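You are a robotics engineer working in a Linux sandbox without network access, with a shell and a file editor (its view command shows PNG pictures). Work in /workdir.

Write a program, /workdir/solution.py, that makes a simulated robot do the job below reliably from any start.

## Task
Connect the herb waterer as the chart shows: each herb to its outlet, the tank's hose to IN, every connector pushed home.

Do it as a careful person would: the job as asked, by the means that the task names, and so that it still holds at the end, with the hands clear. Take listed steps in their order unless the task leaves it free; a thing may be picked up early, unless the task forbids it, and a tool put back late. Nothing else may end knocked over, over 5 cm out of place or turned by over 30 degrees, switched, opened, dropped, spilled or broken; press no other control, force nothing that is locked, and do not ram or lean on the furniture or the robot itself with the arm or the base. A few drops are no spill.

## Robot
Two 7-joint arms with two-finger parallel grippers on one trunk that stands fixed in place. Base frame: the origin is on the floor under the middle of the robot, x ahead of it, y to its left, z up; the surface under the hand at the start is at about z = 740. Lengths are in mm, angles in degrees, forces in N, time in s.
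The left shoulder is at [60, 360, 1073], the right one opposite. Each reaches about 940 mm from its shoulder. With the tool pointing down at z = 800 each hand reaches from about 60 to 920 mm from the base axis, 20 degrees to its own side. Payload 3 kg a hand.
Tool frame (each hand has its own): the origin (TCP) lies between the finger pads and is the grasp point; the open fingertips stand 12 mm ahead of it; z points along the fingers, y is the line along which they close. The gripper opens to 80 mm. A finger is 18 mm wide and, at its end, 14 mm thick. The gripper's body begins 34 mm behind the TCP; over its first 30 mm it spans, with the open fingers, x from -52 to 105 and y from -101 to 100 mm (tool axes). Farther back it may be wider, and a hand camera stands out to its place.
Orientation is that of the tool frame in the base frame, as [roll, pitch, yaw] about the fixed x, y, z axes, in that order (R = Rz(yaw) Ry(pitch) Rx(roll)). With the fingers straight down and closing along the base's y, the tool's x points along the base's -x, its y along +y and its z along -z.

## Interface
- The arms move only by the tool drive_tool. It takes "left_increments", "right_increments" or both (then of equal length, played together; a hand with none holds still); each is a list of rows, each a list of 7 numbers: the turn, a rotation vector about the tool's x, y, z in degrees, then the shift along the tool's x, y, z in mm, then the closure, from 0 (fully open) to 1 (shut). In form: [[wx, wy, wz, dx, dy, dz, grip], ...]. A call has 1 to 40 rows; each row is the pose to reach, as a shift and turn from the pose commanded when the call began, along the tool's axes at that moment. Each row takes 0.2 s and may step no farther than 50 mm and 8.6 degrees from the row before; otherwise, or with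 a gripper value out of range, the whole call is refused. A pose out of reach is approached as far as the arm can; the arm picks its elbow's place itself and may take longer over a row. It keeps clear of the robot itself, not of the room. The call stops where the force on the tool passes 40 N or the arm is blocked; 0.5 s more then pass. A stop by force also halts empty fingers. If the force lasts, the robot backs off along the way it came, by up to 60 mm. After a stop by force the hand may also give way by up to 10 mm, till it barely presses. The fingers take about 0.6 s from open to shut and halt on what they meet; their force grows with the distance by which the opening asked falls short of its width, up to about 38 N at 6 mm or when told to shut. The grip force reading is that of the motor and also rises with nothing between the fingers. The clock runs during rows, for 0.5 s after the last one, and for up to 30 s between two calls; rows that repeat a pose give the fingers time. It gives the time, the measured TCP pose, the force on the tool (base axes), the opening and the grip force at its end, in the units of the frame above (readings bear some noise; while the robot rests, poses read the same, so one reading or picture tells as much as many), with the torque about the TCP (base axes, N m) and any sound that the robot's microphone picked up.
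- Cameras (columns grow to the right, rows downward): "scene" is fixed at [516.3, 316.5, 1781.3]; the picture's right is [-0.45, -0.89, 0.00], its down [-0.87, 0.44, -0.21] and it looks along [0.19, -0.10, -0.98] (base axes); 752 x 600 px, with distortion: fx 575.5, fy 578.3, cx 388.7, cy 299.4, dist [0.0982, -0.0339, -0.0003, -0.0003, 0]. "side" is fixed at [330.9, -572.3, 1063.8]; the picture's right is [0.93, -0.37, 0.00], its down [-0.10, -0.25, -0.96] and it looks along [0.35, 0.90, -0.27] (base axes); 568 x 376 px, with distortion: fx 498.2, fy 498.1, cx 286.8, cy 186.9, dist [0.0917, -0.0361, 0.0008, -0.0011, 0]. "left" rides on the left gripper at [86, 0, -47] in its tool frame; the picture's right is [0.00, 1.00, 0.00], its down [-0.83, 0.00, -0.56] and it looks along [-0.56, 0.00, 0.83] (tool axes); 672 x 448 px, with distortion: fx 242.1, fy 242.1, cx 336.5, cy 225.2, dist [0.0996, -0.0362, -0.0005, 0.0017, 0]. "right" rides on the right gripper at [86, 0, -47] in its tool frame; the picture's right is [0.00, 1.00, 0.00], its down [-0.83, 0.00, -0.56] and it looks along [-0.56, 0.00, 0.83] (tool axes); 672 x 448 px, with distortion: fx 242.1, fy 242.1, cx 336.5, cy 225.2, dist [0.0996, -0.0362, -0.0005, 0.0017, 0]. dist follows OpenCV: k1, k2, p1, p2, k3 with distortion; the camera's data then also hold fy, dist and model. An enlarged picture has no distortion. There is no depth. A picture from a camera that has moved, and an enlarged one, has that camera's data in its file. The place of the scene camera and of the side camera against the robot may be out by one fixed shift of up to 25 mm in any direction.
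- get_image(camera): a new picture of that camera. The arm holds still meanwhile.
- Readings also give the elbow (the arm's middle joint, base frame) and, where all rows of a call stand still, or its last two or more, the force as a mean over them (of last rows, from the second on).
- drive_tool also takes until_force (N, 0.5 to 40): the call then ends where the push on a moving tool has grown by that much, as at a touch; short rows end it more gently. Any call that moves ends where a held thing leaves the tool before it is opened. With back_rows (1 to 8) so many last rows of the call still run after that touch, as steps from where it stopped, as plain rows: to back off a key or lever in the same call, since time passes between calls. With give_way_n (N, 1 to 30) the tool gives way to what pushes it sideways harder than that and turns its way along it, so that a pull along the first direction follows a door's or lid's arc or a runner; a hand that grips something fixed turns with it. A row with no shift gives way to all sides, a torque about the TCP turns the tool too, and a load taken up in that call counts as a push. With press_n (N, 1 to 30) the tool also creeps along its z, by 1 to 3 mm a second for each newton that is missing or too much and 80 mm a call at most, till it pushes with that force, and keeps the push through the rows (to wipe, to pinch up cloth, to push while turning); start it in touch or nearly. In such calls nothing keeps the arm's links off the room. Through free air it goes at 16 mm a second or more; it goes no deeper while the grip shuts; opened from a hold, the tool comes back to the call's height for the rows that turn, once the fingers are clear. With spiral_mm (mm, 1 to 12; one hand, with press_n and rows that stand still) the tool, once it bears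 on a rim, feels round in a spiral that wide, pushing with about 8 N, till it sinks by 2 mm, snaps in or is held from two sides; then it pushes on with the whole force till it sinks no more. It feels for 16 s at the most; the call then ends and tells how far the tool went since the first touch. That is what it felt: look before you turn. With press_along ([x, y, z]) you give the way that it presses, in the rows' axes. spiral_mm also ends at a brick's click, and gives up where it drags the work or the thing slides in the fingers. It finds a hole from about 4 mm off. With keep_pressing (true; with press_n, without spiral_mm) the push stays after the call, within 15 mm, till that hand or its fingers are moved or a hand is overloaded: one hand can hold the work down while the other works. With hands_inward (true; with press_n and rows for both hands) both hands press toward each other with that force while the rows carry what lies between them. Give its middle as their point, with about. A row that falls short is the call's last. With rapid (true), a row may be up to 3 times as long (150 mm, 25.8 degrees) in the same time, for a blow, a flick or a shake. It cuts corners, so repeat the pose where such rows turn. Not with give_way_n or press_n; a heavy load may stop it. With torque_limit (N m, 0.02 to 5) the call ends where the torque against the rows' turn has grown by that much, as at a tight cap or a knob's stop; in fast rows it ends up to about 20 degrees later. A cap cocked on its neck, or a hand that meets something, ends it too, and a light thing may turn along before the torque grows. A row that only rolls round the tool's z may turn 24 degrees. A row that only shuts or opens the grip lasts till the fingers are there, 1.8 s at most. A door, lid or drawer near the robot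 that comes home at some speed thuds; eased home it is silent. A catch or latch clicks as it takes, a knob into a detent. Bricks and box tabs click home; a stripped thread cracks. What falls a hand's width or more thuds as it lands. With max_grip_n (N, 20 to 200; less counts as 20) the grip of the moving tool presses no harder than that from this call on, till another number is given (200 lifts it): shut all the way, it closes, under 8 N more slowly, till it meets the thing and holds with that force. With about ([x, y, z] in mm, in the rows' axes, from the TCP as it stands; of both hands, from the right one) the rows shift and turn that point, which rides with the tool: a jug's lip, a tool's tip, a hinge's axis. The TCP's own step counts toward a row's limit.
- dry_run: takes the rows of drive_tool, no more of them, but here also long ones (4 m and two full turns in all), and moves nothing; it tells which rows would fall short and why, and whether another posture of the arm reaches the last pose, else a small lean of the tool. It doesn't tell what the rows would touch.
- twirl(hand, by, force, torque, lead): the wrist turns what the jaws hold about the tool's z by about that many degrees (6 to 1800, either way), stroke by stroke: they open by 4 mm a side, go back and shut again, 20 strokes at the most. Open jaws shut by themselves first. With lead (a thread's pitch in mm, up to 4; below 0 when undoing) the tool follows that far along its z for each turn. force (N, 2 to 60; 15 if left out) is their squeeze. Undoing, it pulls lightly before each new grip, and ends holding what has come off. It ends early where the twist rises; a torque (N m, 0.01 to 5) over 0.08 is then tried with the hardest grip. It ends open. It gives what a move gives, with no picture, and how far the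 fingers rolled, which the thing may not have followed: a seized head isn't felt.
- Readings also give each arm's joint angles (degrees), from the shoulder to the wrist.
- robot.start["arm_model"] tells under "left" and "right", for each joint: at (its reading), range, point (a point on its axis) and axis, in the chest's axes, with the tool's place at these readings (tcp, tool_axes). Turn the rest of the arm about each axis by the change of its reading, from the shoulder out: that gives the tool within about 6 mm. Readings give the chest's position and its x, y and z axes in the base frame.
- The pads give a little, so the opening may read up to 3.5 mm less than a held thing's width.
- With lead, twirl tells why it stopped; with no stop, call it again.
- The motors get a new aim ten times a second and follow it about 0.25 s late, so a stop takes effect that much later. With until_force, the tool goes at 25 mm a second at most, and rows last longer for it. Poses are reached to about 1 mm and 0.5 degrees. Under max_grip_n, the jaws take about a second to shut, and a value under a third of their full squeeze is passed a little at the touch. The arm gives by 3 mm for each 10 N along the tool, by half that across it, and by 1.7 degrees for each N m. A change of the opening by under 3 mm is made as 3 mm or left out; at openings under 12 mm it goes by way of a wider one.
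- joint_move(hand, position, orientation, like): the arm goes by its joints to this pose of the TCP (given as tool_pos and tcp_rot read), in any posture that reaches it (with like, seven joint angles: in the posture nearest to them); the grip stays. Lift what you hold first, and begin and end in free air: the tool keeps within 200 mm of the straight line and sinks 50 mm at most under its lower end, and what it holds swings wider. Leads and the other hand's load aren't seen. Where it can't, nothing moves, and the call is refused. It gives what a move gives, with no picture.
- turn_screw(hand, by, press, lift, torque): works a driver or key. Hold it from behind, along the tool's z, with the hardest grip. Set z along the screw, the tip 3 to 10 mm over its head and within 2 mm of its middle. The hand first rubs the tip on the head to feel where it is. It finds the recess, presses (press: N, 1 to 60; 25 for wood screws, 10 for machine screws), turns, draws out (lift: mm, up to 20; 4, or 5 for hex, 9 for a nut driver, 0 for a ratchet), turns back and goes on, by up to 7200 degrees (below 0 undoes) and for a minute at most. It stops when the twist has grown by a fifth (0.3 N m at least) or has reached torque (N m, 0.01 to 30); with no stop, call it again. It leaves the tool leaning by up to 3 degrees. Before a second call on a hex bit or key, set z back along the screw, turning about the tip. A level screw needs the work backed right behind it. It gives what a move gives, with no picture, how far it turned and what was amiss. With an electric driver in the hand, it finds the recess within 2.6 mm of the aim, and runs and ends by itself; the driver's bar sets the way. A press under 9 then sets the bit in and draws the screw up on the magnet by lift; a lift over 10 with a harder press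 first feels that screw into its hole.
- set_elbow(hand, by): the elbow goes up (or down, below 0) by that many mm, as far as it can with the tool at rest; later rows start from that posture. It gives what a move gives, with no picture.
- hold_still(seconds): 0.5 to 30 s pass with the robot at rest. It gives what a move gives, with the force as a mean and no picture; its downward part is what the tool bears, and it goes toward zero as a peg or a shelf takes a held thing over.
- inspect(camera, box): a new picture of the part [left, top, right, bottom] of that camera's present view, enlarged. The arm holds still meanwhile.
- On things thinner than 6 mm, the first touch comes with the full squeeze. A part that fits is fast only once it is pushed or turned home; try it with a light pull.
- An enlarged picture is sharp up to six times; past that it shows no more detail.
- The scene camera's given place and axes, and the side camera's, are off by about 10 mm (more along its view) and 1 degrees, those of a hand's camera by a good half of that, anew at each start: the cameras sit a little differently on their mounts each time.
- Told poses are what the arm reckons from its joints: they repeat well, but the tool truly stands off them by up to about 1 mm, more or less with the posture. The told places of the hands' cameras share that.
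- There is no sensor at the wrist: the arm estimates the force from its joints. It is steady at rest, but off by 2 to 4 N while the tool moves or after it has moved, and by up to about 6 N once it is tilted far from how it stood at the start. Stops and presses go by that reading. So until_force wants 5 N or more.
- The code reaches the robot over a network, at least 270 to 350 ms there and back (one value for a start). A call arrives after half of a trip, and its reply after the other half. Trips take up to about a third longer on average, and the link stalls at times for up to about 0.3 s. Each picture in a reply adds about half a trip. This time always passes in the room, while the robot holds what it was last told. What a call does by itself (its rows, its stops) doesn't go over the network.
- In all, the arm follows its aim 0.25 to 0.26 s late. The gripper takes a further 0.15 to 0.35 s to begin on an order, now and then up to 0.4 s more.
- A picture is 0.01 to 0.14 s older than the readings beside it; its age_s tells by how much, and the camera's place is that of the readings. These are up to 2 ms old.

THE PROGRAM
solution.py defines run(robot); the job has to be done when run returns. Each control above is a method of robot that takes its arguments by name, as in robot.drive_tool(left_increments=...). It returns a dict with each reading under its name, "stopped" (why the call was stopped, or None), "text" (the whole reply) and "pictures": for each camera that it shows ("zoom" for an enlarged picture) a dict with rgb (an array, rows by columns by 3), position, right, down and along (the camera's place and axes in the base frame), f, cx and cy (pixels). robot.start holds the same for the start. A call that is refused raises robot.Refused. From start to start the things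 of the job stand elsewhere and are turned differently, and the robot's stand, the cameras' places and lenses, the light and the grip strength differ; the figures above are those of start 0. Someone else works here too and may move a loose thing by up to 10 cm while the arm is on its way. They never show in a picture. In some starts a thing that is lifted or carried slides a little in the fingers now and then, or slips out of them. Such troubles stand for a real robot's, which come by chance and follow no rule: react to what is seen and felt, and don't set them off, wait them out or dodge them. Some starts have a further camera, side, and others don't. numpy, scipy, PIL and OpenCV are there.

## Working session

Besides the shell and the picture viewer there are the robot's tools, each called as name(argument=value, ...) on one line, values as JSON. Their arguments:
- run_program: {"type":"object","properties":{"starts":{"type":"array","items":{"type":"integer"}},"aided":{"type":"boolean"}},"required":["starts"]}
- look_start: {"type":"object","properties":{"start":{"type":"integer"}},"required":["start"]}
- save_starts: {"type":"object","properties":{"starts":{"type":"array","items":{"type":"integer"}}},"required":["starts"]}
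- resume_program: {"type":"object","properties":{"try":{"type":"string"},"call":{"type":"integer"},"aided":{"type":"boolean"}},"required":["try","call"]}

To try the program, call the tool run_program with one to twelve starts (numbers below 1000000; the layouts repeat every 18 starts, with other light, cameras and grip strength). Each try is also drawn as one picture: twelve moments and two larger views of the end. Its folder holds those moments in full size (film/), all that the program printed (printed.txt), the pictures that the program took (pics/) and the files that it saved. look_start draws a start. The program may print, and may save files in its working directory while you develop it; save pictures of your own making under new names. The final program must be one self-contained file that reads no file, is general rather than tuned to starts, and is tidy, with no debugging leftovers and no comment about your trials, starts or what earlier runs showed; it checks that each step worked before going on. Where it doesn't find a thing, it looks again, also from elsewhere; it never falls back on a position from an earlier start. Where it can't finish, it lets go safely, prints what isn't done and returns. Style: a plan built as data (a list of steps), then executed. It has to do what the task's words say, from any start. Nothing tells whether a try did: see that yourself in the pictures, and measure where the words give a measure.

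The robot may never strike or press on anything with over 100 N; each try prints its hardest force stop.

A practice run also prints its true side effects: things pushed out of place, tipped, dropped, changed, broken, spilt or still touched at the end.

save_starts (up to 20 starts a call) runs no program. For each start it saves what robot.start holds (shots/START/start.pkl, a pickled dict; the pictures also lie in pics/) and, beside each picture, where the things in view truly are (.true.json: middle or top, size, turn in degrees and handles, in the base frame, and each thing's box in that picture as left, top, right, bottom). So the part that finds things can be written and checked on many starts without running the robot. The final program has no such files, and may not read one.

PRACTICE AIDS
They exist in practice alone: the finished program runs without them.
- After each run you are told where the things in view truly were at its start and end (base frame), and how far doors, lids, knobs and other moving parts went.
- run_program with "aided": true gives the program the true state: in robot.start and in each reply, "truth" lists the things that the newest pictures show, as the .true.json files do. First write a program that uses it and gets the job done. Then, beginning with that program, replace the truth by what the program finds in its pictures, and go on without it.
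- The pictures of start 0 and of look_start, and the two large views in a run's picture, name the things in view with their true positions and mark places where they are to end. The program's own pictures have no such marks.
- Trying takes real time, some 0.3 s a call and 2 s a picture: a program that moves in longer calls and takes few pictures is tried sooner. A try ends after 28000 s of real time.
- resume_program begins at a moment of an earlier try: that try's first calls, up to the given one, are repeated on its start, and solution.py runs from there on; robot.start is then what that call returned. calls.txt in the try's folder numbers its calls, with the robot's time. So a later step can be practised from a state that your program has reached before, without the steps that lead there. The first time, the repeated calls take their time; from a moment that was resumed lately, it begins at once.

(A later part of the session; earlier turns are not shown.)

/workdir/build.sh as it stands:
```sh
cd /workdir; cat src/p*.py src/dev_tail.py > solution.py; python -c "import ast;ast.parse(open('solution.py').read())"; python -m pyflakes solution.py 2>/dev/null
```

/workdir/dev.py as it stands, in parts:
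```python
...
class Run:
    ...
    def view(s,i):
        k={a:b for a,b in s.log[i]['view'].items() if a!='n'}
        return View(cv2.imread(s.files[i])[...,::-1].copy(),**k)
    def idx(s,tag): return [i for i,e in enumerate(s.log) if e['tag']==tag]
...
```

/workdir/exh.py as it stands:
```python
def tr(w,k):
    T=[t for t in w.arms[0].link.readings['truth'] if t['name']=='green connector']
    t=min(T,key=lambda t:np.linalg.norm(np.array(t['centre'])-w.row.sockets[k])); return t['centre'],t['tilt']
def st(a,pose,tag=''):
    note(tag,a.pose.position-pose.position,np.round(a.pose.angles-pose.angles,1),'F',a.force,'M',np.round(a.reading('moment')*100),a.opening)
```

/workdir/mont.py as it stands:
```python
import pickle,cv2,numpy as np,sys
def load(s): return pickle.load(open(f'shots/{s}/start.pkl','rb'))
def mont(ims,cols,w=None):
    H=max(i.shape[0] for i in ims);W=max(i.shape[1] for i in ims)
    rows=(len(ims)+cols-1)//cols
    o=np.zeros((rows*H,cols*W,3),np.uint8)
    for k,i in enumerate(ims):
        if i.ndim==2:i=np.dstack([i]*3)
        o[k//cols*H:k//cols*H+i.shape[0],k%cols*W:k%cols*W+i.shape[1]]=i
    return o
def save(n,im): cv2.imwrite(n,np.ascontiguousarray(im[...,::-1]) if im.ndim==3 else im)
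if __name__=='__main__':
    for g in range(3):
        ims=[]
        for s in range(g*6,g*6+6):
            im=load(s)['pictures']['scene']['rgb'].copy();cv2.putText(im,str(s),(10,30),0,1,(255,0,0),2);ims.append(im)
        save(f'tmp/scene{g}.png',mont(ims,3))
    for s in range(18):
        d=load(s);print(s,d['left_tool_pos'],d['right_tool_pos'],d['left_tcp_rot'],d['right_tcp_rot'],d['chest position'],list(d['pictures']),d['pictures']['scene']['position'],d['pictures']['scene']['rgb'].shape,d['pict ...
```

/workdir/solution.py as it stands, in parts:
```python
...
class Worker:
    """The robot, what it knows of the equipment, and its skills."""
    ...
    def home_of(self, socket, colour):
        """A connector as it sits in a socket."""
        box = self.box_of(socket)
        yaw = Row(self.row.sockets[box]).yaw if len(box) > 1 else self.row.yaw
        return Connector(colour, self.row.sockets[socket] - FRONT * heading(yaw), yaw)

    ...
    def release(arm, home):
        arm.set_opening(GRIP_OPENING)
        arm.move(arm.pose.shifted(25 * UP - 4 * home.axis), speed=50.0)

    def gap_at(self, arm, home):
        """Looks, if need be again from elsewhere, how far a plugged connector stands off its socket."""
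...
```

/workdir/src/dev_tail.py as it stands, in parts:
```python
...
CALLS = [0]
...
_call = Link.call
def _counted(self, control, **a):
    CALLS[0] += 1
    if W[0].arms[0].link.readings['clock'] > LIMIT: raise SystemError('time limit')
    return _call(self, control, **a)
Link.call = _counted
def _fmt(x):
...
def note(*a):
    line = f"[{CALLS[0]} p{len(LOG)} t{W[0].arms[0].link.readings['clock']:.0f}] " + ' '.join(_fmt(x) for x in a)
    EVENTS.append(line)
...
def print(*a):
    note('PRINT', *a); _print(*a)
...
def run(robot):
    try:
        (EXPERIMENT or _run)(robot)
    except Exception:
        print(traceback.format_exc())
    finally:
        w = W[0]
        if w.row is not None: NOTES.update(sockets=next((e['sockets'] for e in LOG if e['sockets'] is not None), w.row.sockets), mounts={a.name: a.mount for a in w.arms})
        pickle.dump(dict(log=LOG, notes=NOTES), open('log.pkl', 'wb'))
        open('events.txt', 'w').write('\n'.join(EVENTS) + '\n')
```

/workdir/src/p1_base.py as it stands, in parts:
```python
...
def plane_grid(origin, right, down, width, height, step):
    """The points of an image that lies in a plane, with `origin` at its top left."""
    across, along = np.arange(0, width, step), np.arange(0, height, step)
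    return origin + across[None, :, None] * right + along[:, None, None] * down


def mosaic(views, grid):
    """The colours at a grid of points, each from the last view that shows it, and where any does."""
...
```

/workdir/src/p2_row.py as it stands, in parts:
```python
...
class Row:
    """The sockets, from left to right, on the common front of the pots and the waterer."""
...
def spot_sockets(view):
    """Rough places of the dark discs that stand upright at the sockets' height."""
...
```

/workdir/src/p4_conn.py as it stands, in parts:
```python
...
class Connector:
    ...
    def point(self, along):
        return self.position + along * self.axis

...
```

View /workdir/tmp/a.png

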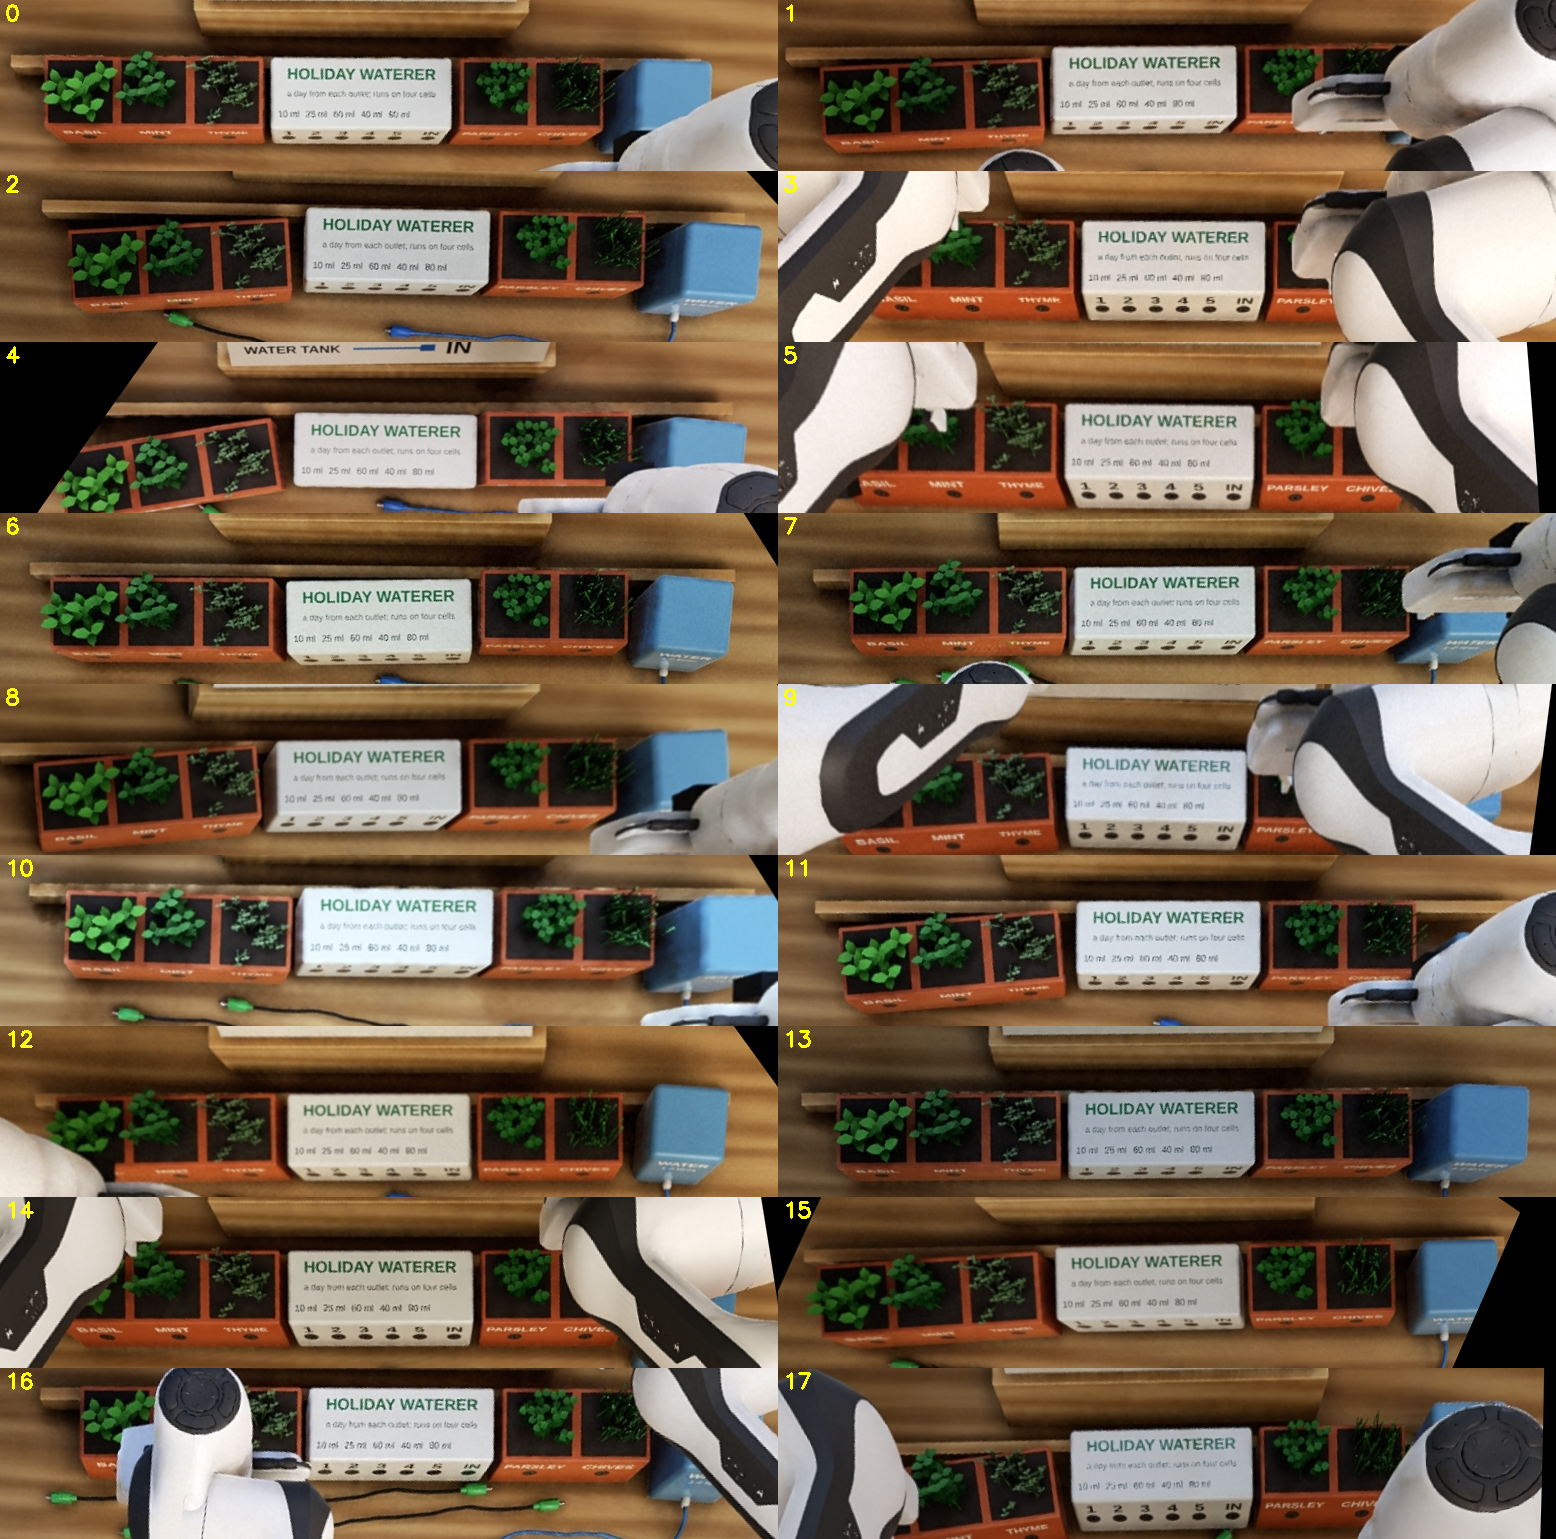

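```bash
cd /workdir && python - <<'E'
s=open('src/dev_tail.py').read()
s=s.replace("""    return _call(self, control, **a)
""","""    r = _call(self, control, **a)
    if control not in ('inspect', 'get_image'):
        h = 'right' if 'right_increments' in a or a.get('hand') == 'right' else 'left'
        extra = [l for l in r['text'].split('\\n') if not l.startswith(('left_', 'right_', 'chest', 'clock', 'truth'))]
        f = sys._getframe(1); names = []
        while f and len(names) < 5: names.append(f.f_code.co_name); f = f.f_back
        TRACE.append(f"{CALLS[0]} t{r.get('clock')} {'<'.join(names)} {h} {r.get(h+'_tool_pos')} {r.get(h+'_tcp_rot')} F{r.get(h+'_force')} o{r.get(h+'_opening')} J{r.get(h+'_joint angles')} E{r.get(h+'_elbow')} {r.get('stopped')} {' '.join(extra)[:400]}")
    return r
TRACE = []
""")
s=s.replace("""        open('events.txt', 'w')""","""        open('trace.txt', 'w').write('\\n'.join(TRACE) + '\\n')
        open('events.txt', 'w')""")
open('src/dev_tail.py','w').write(s)
E
cat > ex.py <<'E'
RESUME=('019_start1',110)
def EXPERIMENT(robot):
    w=Worker(robot); a=w.arms[0]
    note(a.link.readings['text'])
    home=w.plugged[2]=w.home_of(2,'green')
    w.release(a,home)
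    try: w.gap_at(a,home)
    except Trouble as t: note(t)
    note(a.link.readings['text'])
    note(robot.start.get('arm_model'))
E
cat src/p*.py src/dev_tail.py exh.py ex.py > solution.py; python -c "
import pickle;d=pickle.load(open('shots/1/start.pkl','rb'))
for k,v in d['arm_model'].items(): print(k,v)
print(d['text'])"
```

```text
left {'at': [5.58, -12.49, 6.33, 141.32, 1.74, 51.1, 10.61], 'range': [[-164.0, 164.0], [-99.0, 99.0], [-164.0, 164.0], [6.0, 174.0], [-164.0, 164.0], [-33.0, 179.0], [-209.0, 119.0]], 'point': [[60.0, 360.0, 0.0], [60.0, 360.0, 0.0], [-8.0, 366.6, 308.5], [70.8, 349.8, 326.3], [414.9, 282.5, 149.3], [414.9, 282.5, 149.3], [501.4, 266.2, 42.3]], 'axis': [[0.0, 0.0, -1.0], [0.0972, 0.9953, 0.0], [0.2152, -0.021, -0.9763], [0.2037, 0.9787, 0.0238], [-0.7649, 0.1439, 0.6279], [0.1851, 0.9827, 0.0002], [-0.0001, -0.0002, 1.0]], 'slides': [False, False, False, False, False, False, False], 'tcp': [501.4, 266.3, -57.7], 'tool_axes': [[-1.0, 0.001, -0.0001], [0.001, 1.0, 0.0002], [0.0001, 0.0002, -1.0]]}
right {'at': [33.06, 12.39, -8.78, 106.0, 2.1, 61.78, 23.55], 'range': [[-164.0, 164.0], [-99.0, 99.0], [-164.0, 164.0], [6.0, 174.0], [-164.0, 164.0], [-33.0, 179.0], [-209.0, 119.0]], 'point': [[60.0, -360.0, 0.0], [60.0, -360.0, 0.0], [116.8, -323.0, 308.6], [190.4, -290.1, 291.2], [535.3, -137.0, 182.2], [535.3, -137.0, 182.2], [616.0, -102.0, 75.2]], 'axis': [[0.0, 0.0, 1.0], [-0.5455, 0.8381, 0.0], [0.1798, 0.117, 0.9767], [-0.4141, 0.9096, -0.0327], [0.8082, 0.3509, -0.4729], [-0.3985, 0.9172, -0.0004], [0.0002, -0.0004, -1.0]], 'slides': [False, False, False, False, False, False, False], 'tcp': [616.1, -102.1, -24.8], 'tool_axes': [[-1.0, 0.0013, -0.0002], [0.0013, 1.0, -0.0004], [0.0002, -0.0004, -1.0]]}
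clock: 0.0
left_tool_pos: [501.5, 266.3, 1015.3]
left_tcp_rot: [-180.0, 0.0, 179.9]
left_force: [0.0, 0.0, 0.0]
left_moment: [0.0, 0.0, 0.0]
left_opening: 79.9
left_finger_force: 0.1
left_joint angles: [5.6, -12.5, 6.3, 141.3, 1.7, 51.1, 10.6]
left_elbow: [71.1, 350.0, 1399.0]
right_tool_pos: [616.0, -102.1, 1048.3]
right_tcp_rot: [180.0, 0.0, 179.9]
right_force: [0.0, 0.0, 0.0]
right_moment: [0.0, 0.0, 0.0]
right_opening: 79.9
right_finger_force: 0.1
right_joint angles: [33.1, 12.4, -8.8, 106.0, 2.1, 61.8, 23.6]
right_elbow: [190.1, -289.9, 1364.1]
chest position: [-0.0, -0.1, 1072.9]
chest axes: [[1.0, -0.0002, 0.0], [0.0002, 1.0, 0.0], [0.0, 0.0, 1.0]]
```

resume_program(try="019_start1", call=110)

```text
start 1: the program ran to its end; ended at 216 s after 5 calls; force stops 0; side effects: none; picture: runs/020_start1/film.png
truly, at the start (base frame, mm): black tube middle [446.0, 61.0, 743.0]; green connector middle [464.0, 357.0, 748.0], turned 152.0 degrees; green connector middle [428.0, -235.0, 748.0], turned 168.0 degrees; black tube middle [470.0, 293.0, 744.0]; green connector middle [479.0, 589.0, 748.0], turned 160.0 degrees; green connector middle [418.0, 2.0, 748.0], turned -106.0 degrees; black tube middle [503.0, 90.0, 744.0]; green connector middle [499.0, 386.0, 748.0], turned 171.0 degrees; green connector middle [504.0, -206.0, 748.0], turned 165.0 degrees; black tube middle [498.0, 150.0, 743.0]; green connector middle [545.0, 442.0, 748.0], turned 161.0 degrees; green connector middle [474.0, -144.0, 748.0], turned 168.0 degrees; black tube middle [579.0, 90.0, 743.0]; green connector middle [599.0, 386.0, 748.0], turned 164.0 degrees; green connector middle [560.0, -206.0, 748.0], turned 172.0 degrees; blue hose middle [609.0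, -146.0, 745.0]
truly, at the end (base frame, mm): black tube middle [483.0, 89.0, 751.0]; green connector middle [663.0, 282.0, 780.0], turned 31.0 degrees; green connector middle [430.0, -190.0, 748.0], turned -180.0 degrees; black tube middle [471.0, 293.0, 744.0]; green connector middle [479.0, 589.0, 748.0], turned -178.0 degrees; green connector middle [417.0, 4.0, 748.0], turned -111.0 degrees; black tube middle [503.0, 90.0, 744.0]; green connector middle [499.0, 386.0, 748.0], turned 179.0 degrees; green connector middle [504.0, -206.0, 748.0], turned 175.0 degrees; black tube middle [498.0, 150.0, 743.0]; green connector middle [545.0, 442.0, 748.0], turned 161.0 degrees; green connector middle [474.0, -144.0, 748.0], turned 168.0 degrees; black tube middle [551.0, 85.0, 743.0]; green connector middle [599.0, 376.0, 748.0], turned 167.0 degrees; green connector middle [560.0, -208.0, 748.0], turned -167.0 degrees; blue hose middle [585.0, -158.0, 752.0]
```

```bash
cd /workdir; cut -c1-600 runs/020_start1/events.txt | head -40; cat runs/020_start1/trace.txt
```

```text
[110 p0 t208] clock: 207.7
left_tool_pos: [657.9, 282.0, 792.8]
left_tcp_rot: [-179.7, 29.1, -178.3]
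left_force: [-16.9, -6.3, 2.5]
left_moment: [-0.08, 0.03, 0.04]
left_opening: 14.1
left_finger_force: 35.1
left_joint angles: [-155.1, -37.9, 155.9, 126.4, -40.9, -14.6, 53.3]
left_elbow: [303.9, 283.9, 1276.1]
right_tool_pos: [349.2, -430.0, 1081.1]
right_tcp_rot: [179.9, 0.0, 180.0]
right_force: [-0.3, 0.4, 1.0]
right_moment: [0.05, -0.23, 0.1]
right_opening: 79.9
right_finger_force: 0.1
right_joint angles: [53.1, -78.6, -48.3, 153.6, -47.4, 96.4, 33.6]
right_elbow: [-69.9, -636.0, 1189.0]
left joints allow a turn about the tool's z of: [310.0, -90.0]
chest position: [-0.4, -0.3, 1072.9]
chest axes: [[1.0, 0.0, 0.0004], [0.0, 1.0, 0.0002], [-0.0004, -0.0002, 1.0]]
heard: snap
[115 p0 t216] the left hand does not reach [605. 283. 875.]
[115 p0 t216] clock: 216.0
left_tool_pos: [645.5, 282.9, 838.0]
left_tcp_rot: [-179.8, 27.7, -178.3]
left_force: [0.0, -0.5, 1.0]
left_moment: [0.01, -0.07, 0.03]
left_opening: 21.8
left_finger_force: 0.0
left_joint angles: [-163.5, -27.8, 163.7, 129.5, -51.3, -6.5, 57.9]
left_elbow: [274.9, 319.8, 1315.9]
left hand out of reach, approached as far as the arm can: row 1 (row 1: joint 1, 3 at its end (1 is at the shoulder); short by 5.0 mm and 2.0 degrees)
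right_tool_pos: [349.6, -429.8, 1081.0]
right_tcp_rot: [179.9, 0.0, 180.0]
right_force: [-0.9, 1.1, 1.0]
right_moment: [-0.26, -0.35, 0.05]
right_opening: 79.9
right_finger_force: 0.0
right_joint angles: [53.1, -78.5, -48.3, 153.6, -47.4, 96.4, 33.6]
right_elbow: [-70.0, -635.8, 1190.0]
111 t210.4 play<set_opening<release<EXPERIMENT<run left [657.9, 282.0, 792.8] [-179.7, 29.1, -178.3] F[-2.3, -0.7, 0.9] o21.8 J[-155.0, -37.9, 155.9, 126.4, -40.8, -14.5, 53.3] E[303.9, 283.9, 1276.1] None left joints allow a turn about the tool's z of: [310.0, -90.0]
112 t212.2 play<glide<move<release<EXPERIMENT left [658.9, 284.5, 817.9] [179.9, 29.9, -178.0] F[-1.0, -0.4, -0.3] o21.8 J[-154.5, -34.0, 155.2, 128.1, -41.2, -12.8, 52.9] E[290.9, 287.9, 1292.8] None left joints allow a turn about the tool's z of: [360.0, -90.0]
113 t213.8 play<glide<move<release<EXPERIMENT left [653.8, 282.5, 817.7] [-179.9, 29.0, -178.2] F[-0.1, 0.6, 0.5] o21.8 J[-156.5, -33.0, 157.4, 128.6, -42.2, -11.7, 52.7] E[288.9, 295.0, 1296.1] None left joints allow a turn about the tool's z of: [360.0, -90.0]
114 t215.0 play<glide<move<gap_at<EXPERIMENT left [646.8, 282.7, 838.6] [-179.9, 27.7, -178.3] F[-0.3, -0.1, 0.4] o21.8 J[-163.5, -27.9, 163.8, 129.2, -51.3, -6.4, 58.0] E[275.2, 320.0, 1315.0] None left hand out of reach, approached as far as the arm can: row 2 (row 2: joint 1, 3 at its end (1 is at the shoulder); short by 10.0 mm and 3.0 degrees) left joints allow a turn about the tool's z of: [270.0, -90.0]
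115 t216.0 play<glide<move<gap_at<EXPERIMENT left [645.5, 282.9, 838.0] [-179.8, 27.7, -178.3] F[0.0, -0.5, 1.0] o21.8 J[-163.5, -27.8, 163.7, 129.5, -51.3, -6.5, 57.9] E[274.9, 319.8, 1315.9] None left hand out of reach, approached as far as the arm can: row 1 (row 1: joint 1, 3 at its end (1 is at the shoulder); short by 5.0 mm and 2.0 degrees) left joints allow a turn about the tool's z of: [270.0, -90.0]
```

```bash
cd /workdir && cat > t2.py <<'E'
from dev import *
import json
r=Run('019_start2')
I=r.idx('find_sockets')
for k in range(0,len(I),3):
    P=np.array([p for i in I[k:k+3] for p in spot_sockets(r.view(i))]); print(P[np.argsort(-P[:,1])][:,:2].T)
for name in ('019_start1','015_start0'):
    r=Run(name); I=r.idx('survey'); row=Row(r.notes['sockets'][3:])
    for k in (0,3,6):
        vs=[r.view(i) for i in I[5*k:5*k+5]]
        P=np.array([p for v in vs for p in spot_sockets(v)]).reshape(-1,3); 
        S=r.notes['sockets']; near=[np.linalg.norm(S-p,axis=1).argmin() for p in P]
        print(name,k,near,(P-S[near])[:,:2].T)
        g=plane_grid(row.point(180,450,0),-row.left,-row.inward,800,180,1.)
        im,seen=mosaic(vs,g); prof=np.median(im.astype(float),axis=1)
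        d=np.abs(ndimage.gaussian_filter1d(prof,1.5,axis=0,order=1)).sum(axis=1); print('edge',180+d.argmax(),d.max(),np.sort(d)[-15])
for s in range(18):
    T=json.load(open(glob.glob(f'shots/{s}/pics/*scene.true.json')[0]))
    T=T if isinstance(T,list) else T['things']
    print(s,sorted((int(t['centre'][0]),int(t['centre'][1])) for t in T if 'green' in t['name']),[t['corners'][:2] for t in T if 'hose' in t['name']])
E
python t2.py
```

```text
[[ 644.1  652.   660.4  660.3  679.4  679.4  679.7  679.7  679.9  679.9  680.2  680.3  680.1  680.5  680.5  681.   681.   681.4  681.4  682.2  682.5]
 [ 541.5  440.4  339.6  339.4  246.1  246.1  207.3  207.3  168.4  168.4  129.7  129.6  129.6   90.8   90.7   41.3   41.3  -46.2  -46.2 -149.7 -149.8]]
[[ 643.3  650.8  659.1  658.9  678.2  678.2  678.4  678.3  678.7  678.6  679.2  679.   679.4  679.2  679.   679.4  679.7  679.3  680.   680.   680.6  680.7]
 [ 540.4  439.5  339.2  339.1  246.4  246.3  207.8  207.8  169.3  169.3  130.7  130.7   92.1   92.1   89.7   43.1   43.1   43.   -43.8  -43.9 -146.3 -146.4]]
[[ 644.5  652.4  652.1  660.5  660.5  679.8  679.4  679.8  680.   680.1  680.1  680.3  680.3  680.5  680.6  680.8  681.   681.3  681.5  682.1]
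 [ 542.4  440.9  440.8  339.6  339.4  245.4  245.4  206.4  206.3  167.3  167.2  128.2  128.1   89.1   88.8   39.3   39.1  -48.9  -49.1 -153.3]]
[[ 643.5  651.4  651.4  660.   659.9  679.1  679.3  679.2  679.4  679.4  679.9  680.   680.3  680.4  680.5  680.7  680.8  681.2  681.7  681.8  682.1  682.8]
 [ 539.4  438.5  438.5  337.7  337.6  244.4  244.3  205.5  205.5  205.3  166.8  166.6  127.7  127.6   89.    88.9   39.6   39.4  -48.   -48.1 -150.3 -151.5]]
019_start1 0 [np.int64(7), np.int64(9), np.int64(10), np.int64(3), np.int64(4), np.int64(5), np.int64(6), np.int64(7), np.int64(8), np.int64(9), np.int64(10), np.int64(3), np.int64(4), np.int64(5), np.int64(6), np.int64(7), np.int64(0), np.int64(1), np.int64(2), np.int64(0), np.int64(1)] [[ 0.3  0.9  0.9  0.9  1.   1.   1.   1.   1.   0.9  0.9  0.9  1.   0.9  0.9  1.   0.5  1.   0.9  0.6  1.1]
 [-0.6  0.6  0.7  0.7  0.7  0.7  0.7  0.7  0.6  0.7  0.6  0.6  0.7  0.7  0.7  0.7  0.8  1.   0.9  0.9  1.1]]
edge 279 66.20181222448252 7.834931626739044
019_start1 3 [np.int64(9), np.int64(8), np.int64(8), np.int64(2), np.int64(9), np.int64(10), np.int64(3), np.int64(4), np.int64(5), np.int64(6), np.int64(7), np.int64(9), np.int64(10), np.int64(3), np.int64(4), np.int64(5), np.int64(1), np.int64(6), np.int64(7), np.int64(0), np.int64(1), np.int64(0)] [[599.1 471.6 471.3 129.8   1.4   1.4   1.3   1.6   1.6   1.8   2.    1.4   1.3   1.3   1.5   1.6   7.7   1.8   2.    0.7   7.8   0.7]
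 [ 24.9 -39.5 -39.2  -8.8   0.3   0.2   0.6   0.4   0.4   0.3   0.2   0.3   0.5   0.5   0.3   0.3  -1.7   0.4   0.2  -2.3  -1.4  -2.2]]
edge 279 72.44801744411077 8.934192150651828
019_start1 6 [np.int64(9), np.int64(8), np.int64(8), np.int64(10), np.int64(4), np.int64(5), np.int64(7), np.int64(10), np.int64(4), np.int64(5), np.int64(7), np.int64(1), np.int64(0), np.int64(1), np.int64(0)] [[600.4 471.5 471.4   1.5   2.3   2.2   2.1   1.4   2.3   2.2   2.2   7.5   0.5   7.5   0.5]
 [ 25.  -39.  -38.2   0.6   0.7   0.6   0.5   0.7   0.6   0.6   0.4  -2.   -2.7  -2.   -2.6]]
edge 279 72.88113086046455 5.3692747558885925
015_start0 0 [np.int64(9), np.int64(10), np.int64(3), np.int64(4), np.int64(5), np.int64(6), np.int64(7), np.int64(8), np.int64(9), np.int64(10), np.int64(0), np.int64(1), np.int64(2), np.int64(3), np.int64(4), np.int64(5), np.int64(6), np.int64(7), np.int64(0), np.int64(1)] [[ 1.8  1.5  2.1  2.   2.2  2.1  2.1  2.1  1.8  1.5  1.5  1.8  1.7  2.1  2.1  2.2  2.1  2.1  1.5  1.8]
 [-0.6 -0.9  0.1  0.1 -0.2 -0.1 -0.4 -0.4 -0.6 -0.9  0.4  0.5  0.4  0.   0.  -0.2 -0.2 -0.3  0.   0.3]]
edge 279 58.33425501994493 16.231650301350246
015_start0 3 [np.int64(9), np.int64(10), np.int64(5), np.int64(6), np.int64(7), np.int64(9), np.int64(10), np.int64(3), np.int64(4), np.int64(3), np.int64(5), np.int64(6), np.int64(7), np.int64(0), np.int64(1), np.int64(3), np.int64(4), np.int64(3), np.int64(0), np.int64(1)] [[   1.9    1.7    2.5    2.5    2.6    2.     1.7    2.2    2.3 -130.4    2.5    2.4    2.6    1.5    2.1    2.1    2.2 -130.7    1.5    2.1]
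 [   0.    -0.4    0.3    0.2    0.1   -0.2   -0.3    0.5    0.5    7.4    0.3    0.2    0.1    0.7    0.5    0.4    0.4    6.6    0.4    0.5]]
edge 279 60.84765305653021 5.754219512800468
015_start0 6 [np.int64(10), np.int64(4), np.int64(5), np.int64(7), np.int64(10), np.int64(3), np.int64(0), np.int64(1), np.int64(4), np.int64(5), np.int64(7), np.int64(3), np.int64(0), np.int64(1)] [[   2.6    3.     3.2    3.     2.5 -131.2    1.3    2.     3.1    3.2    3.1 -130.6    1.4    2. ]
 [  -1.5    0.1   -0.    -0.1   -1.2    4.7   -0.1   -0.     0.     0.    -0.2    6.3    0.1   -0.1]]
edge 279 56.306994298974516 5.556501819498267
0 [(526, 592), (536, -2), (571, -98), (576, 9), (614, -152), (615, 595), (642, -46), (662, 485), (668, 439), (707, 544)] [[[754.0, -209.0, 760.0], [723.0, 164.0, 748.0]]]
1 [(418, 2), (428, -235), (464, 357), (474, -144), (479, 589), (499, 386), (504, -206), (545, 442), (560, -206), (599, 386)] [[[649.0, -311.0, 760.0], [612.0, 61.0, 748.0]]]
2 [(424, 482), (433, -112), (476, -92), (477, 501), (513, 442), (540, -151), (546, 9), (572, 602), (593, -130), (637, 456)] [[[646.0, -261.0, 760.0], [623.0, 112.0, 748.0]]]
3 [(434, -283), (437, 310), (444, 389), (488, -203), (502, 226), (505, 385), (554, -366), (554, -207), (601, -215), (626, 378)] [[[638.0, -402.0, 760.0], [584.0, -32.0, 748.0]]]
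4 [(425, 423), (430, -171), (468, 371), (476, -223), (500, 454), (522, -215), (539, -136), (565, -198), (586, 395), (639, 351)] [[[653.0, -308.0, 760.0], [648.0, 65.0, 748.0]]]
5 [(442, 340), (457, 421), (463, -253), (503, 346), (525, -247), (540, -160), (602, -159), (602, -96), (605, 497), (616, 427)] [[[668.0, -355.0, 760.0], [642.0, 17.0, 748.0]]]
6 [(423, -44), (427, 550), (463, 495), (475, 10), (503, 595), (526, -90), (543, 1), (567, 594), (576, -106), (628, 485)] [[[648.0, -203.0, 760.0], [636.0, 171.0, 748.0]]]
7 [(428, -319), (450, 274), (484, 444), (494, -149), (507, -219), (552, -169), (557, -326), (635, 419), (647, 351), (660, 256)] [[[654.0, -353.0, 760.0], [613.0, 18.0, 748.0]]]
8 [(531, 464), (578, -127), (589, 54), (604, 499), (628, -93), (642, 645), (645, -31), (651, 563), (693, -92), (707, 501)] [[[763.0, -211.0, 760.0], [724.0, 157.0, 748.0]]]
9 [(331, -303), (339, 291), (379, -94), (408, 266), (429, -324), (439, 390), (464, -198), (486, -270), (492, 323), (492, 485)] [[[560.0, -408.0, 760.0], [519.0, -37.0, 748.0]]]
10 [(437, -164), (448, 429), (466, 583), (475, -212), (516, 377), (550, 6), (553, -77), (568, -233), (622, 512), (637, 356)] [[[650.0, -268.0, 760.0], [592.0, 102.0, 749.0]]]
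11 [(547, 347), (562, -120), (573, 473), (582, -245), (588, -322), (612, 451), (639, 269), (642, -129), (686, -226), (703, 367)] [[[724.0, 22.0, 748.0], [724.0, 22.0, 748.0]]]
12 [(528, -325), (548, 268), (564, 428), (590, -164), (639, -295), (643, -183), (679, -353), (679, 410), (699, 295), (745, 237)] [[[764.0, -411.0, 760.0], [749.0, -37.0, 748.0]]]
13 [(426, -66), (439, 528), (483, 36), (493, -81), (514, 629), (530, 512), (557, 54), (567, 556), (595, -36), (624, 645)] [[[660.0, -210.0, 760.0], [638.0, 163.0, 748.0]]]
14 [(343, -266), (356, 328), (364, 501), (394, -92), (402, -352), (417, 241), (424, -153), (424, 404), (484, 421), (502, -179)] [[[532.0, 19.0, 748.0], [532.0, 19.0, 748.0]]]
15 [(544, 432), (566, -162), (583, 523), (597, -69), (599, 462), (608, -131), (642, -126), (666, -63), (686, 466), (734, 526)] [[[755.0, -265.0, 760.0], [708.0, 106.0, 748.0]]]
16 [(346, 326), (357, -268), (384, -95), (405, 498), (424, -290), (425, 303), (504, 421), (546, -172), (552, 524), (567, -69)] [[[541.0, -360.0, 760.0], [455.0, 5.0, 748.0]]]
17 [(388, -11), (434, 458), (452, -136), (457, 531), (485, -62), (504, 424), (529, 609), (556, -166), (584, 498), (661, 63)] [[[669.0, -255.0, 760.0], [626.0, 116.0, 747.0]]]
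```

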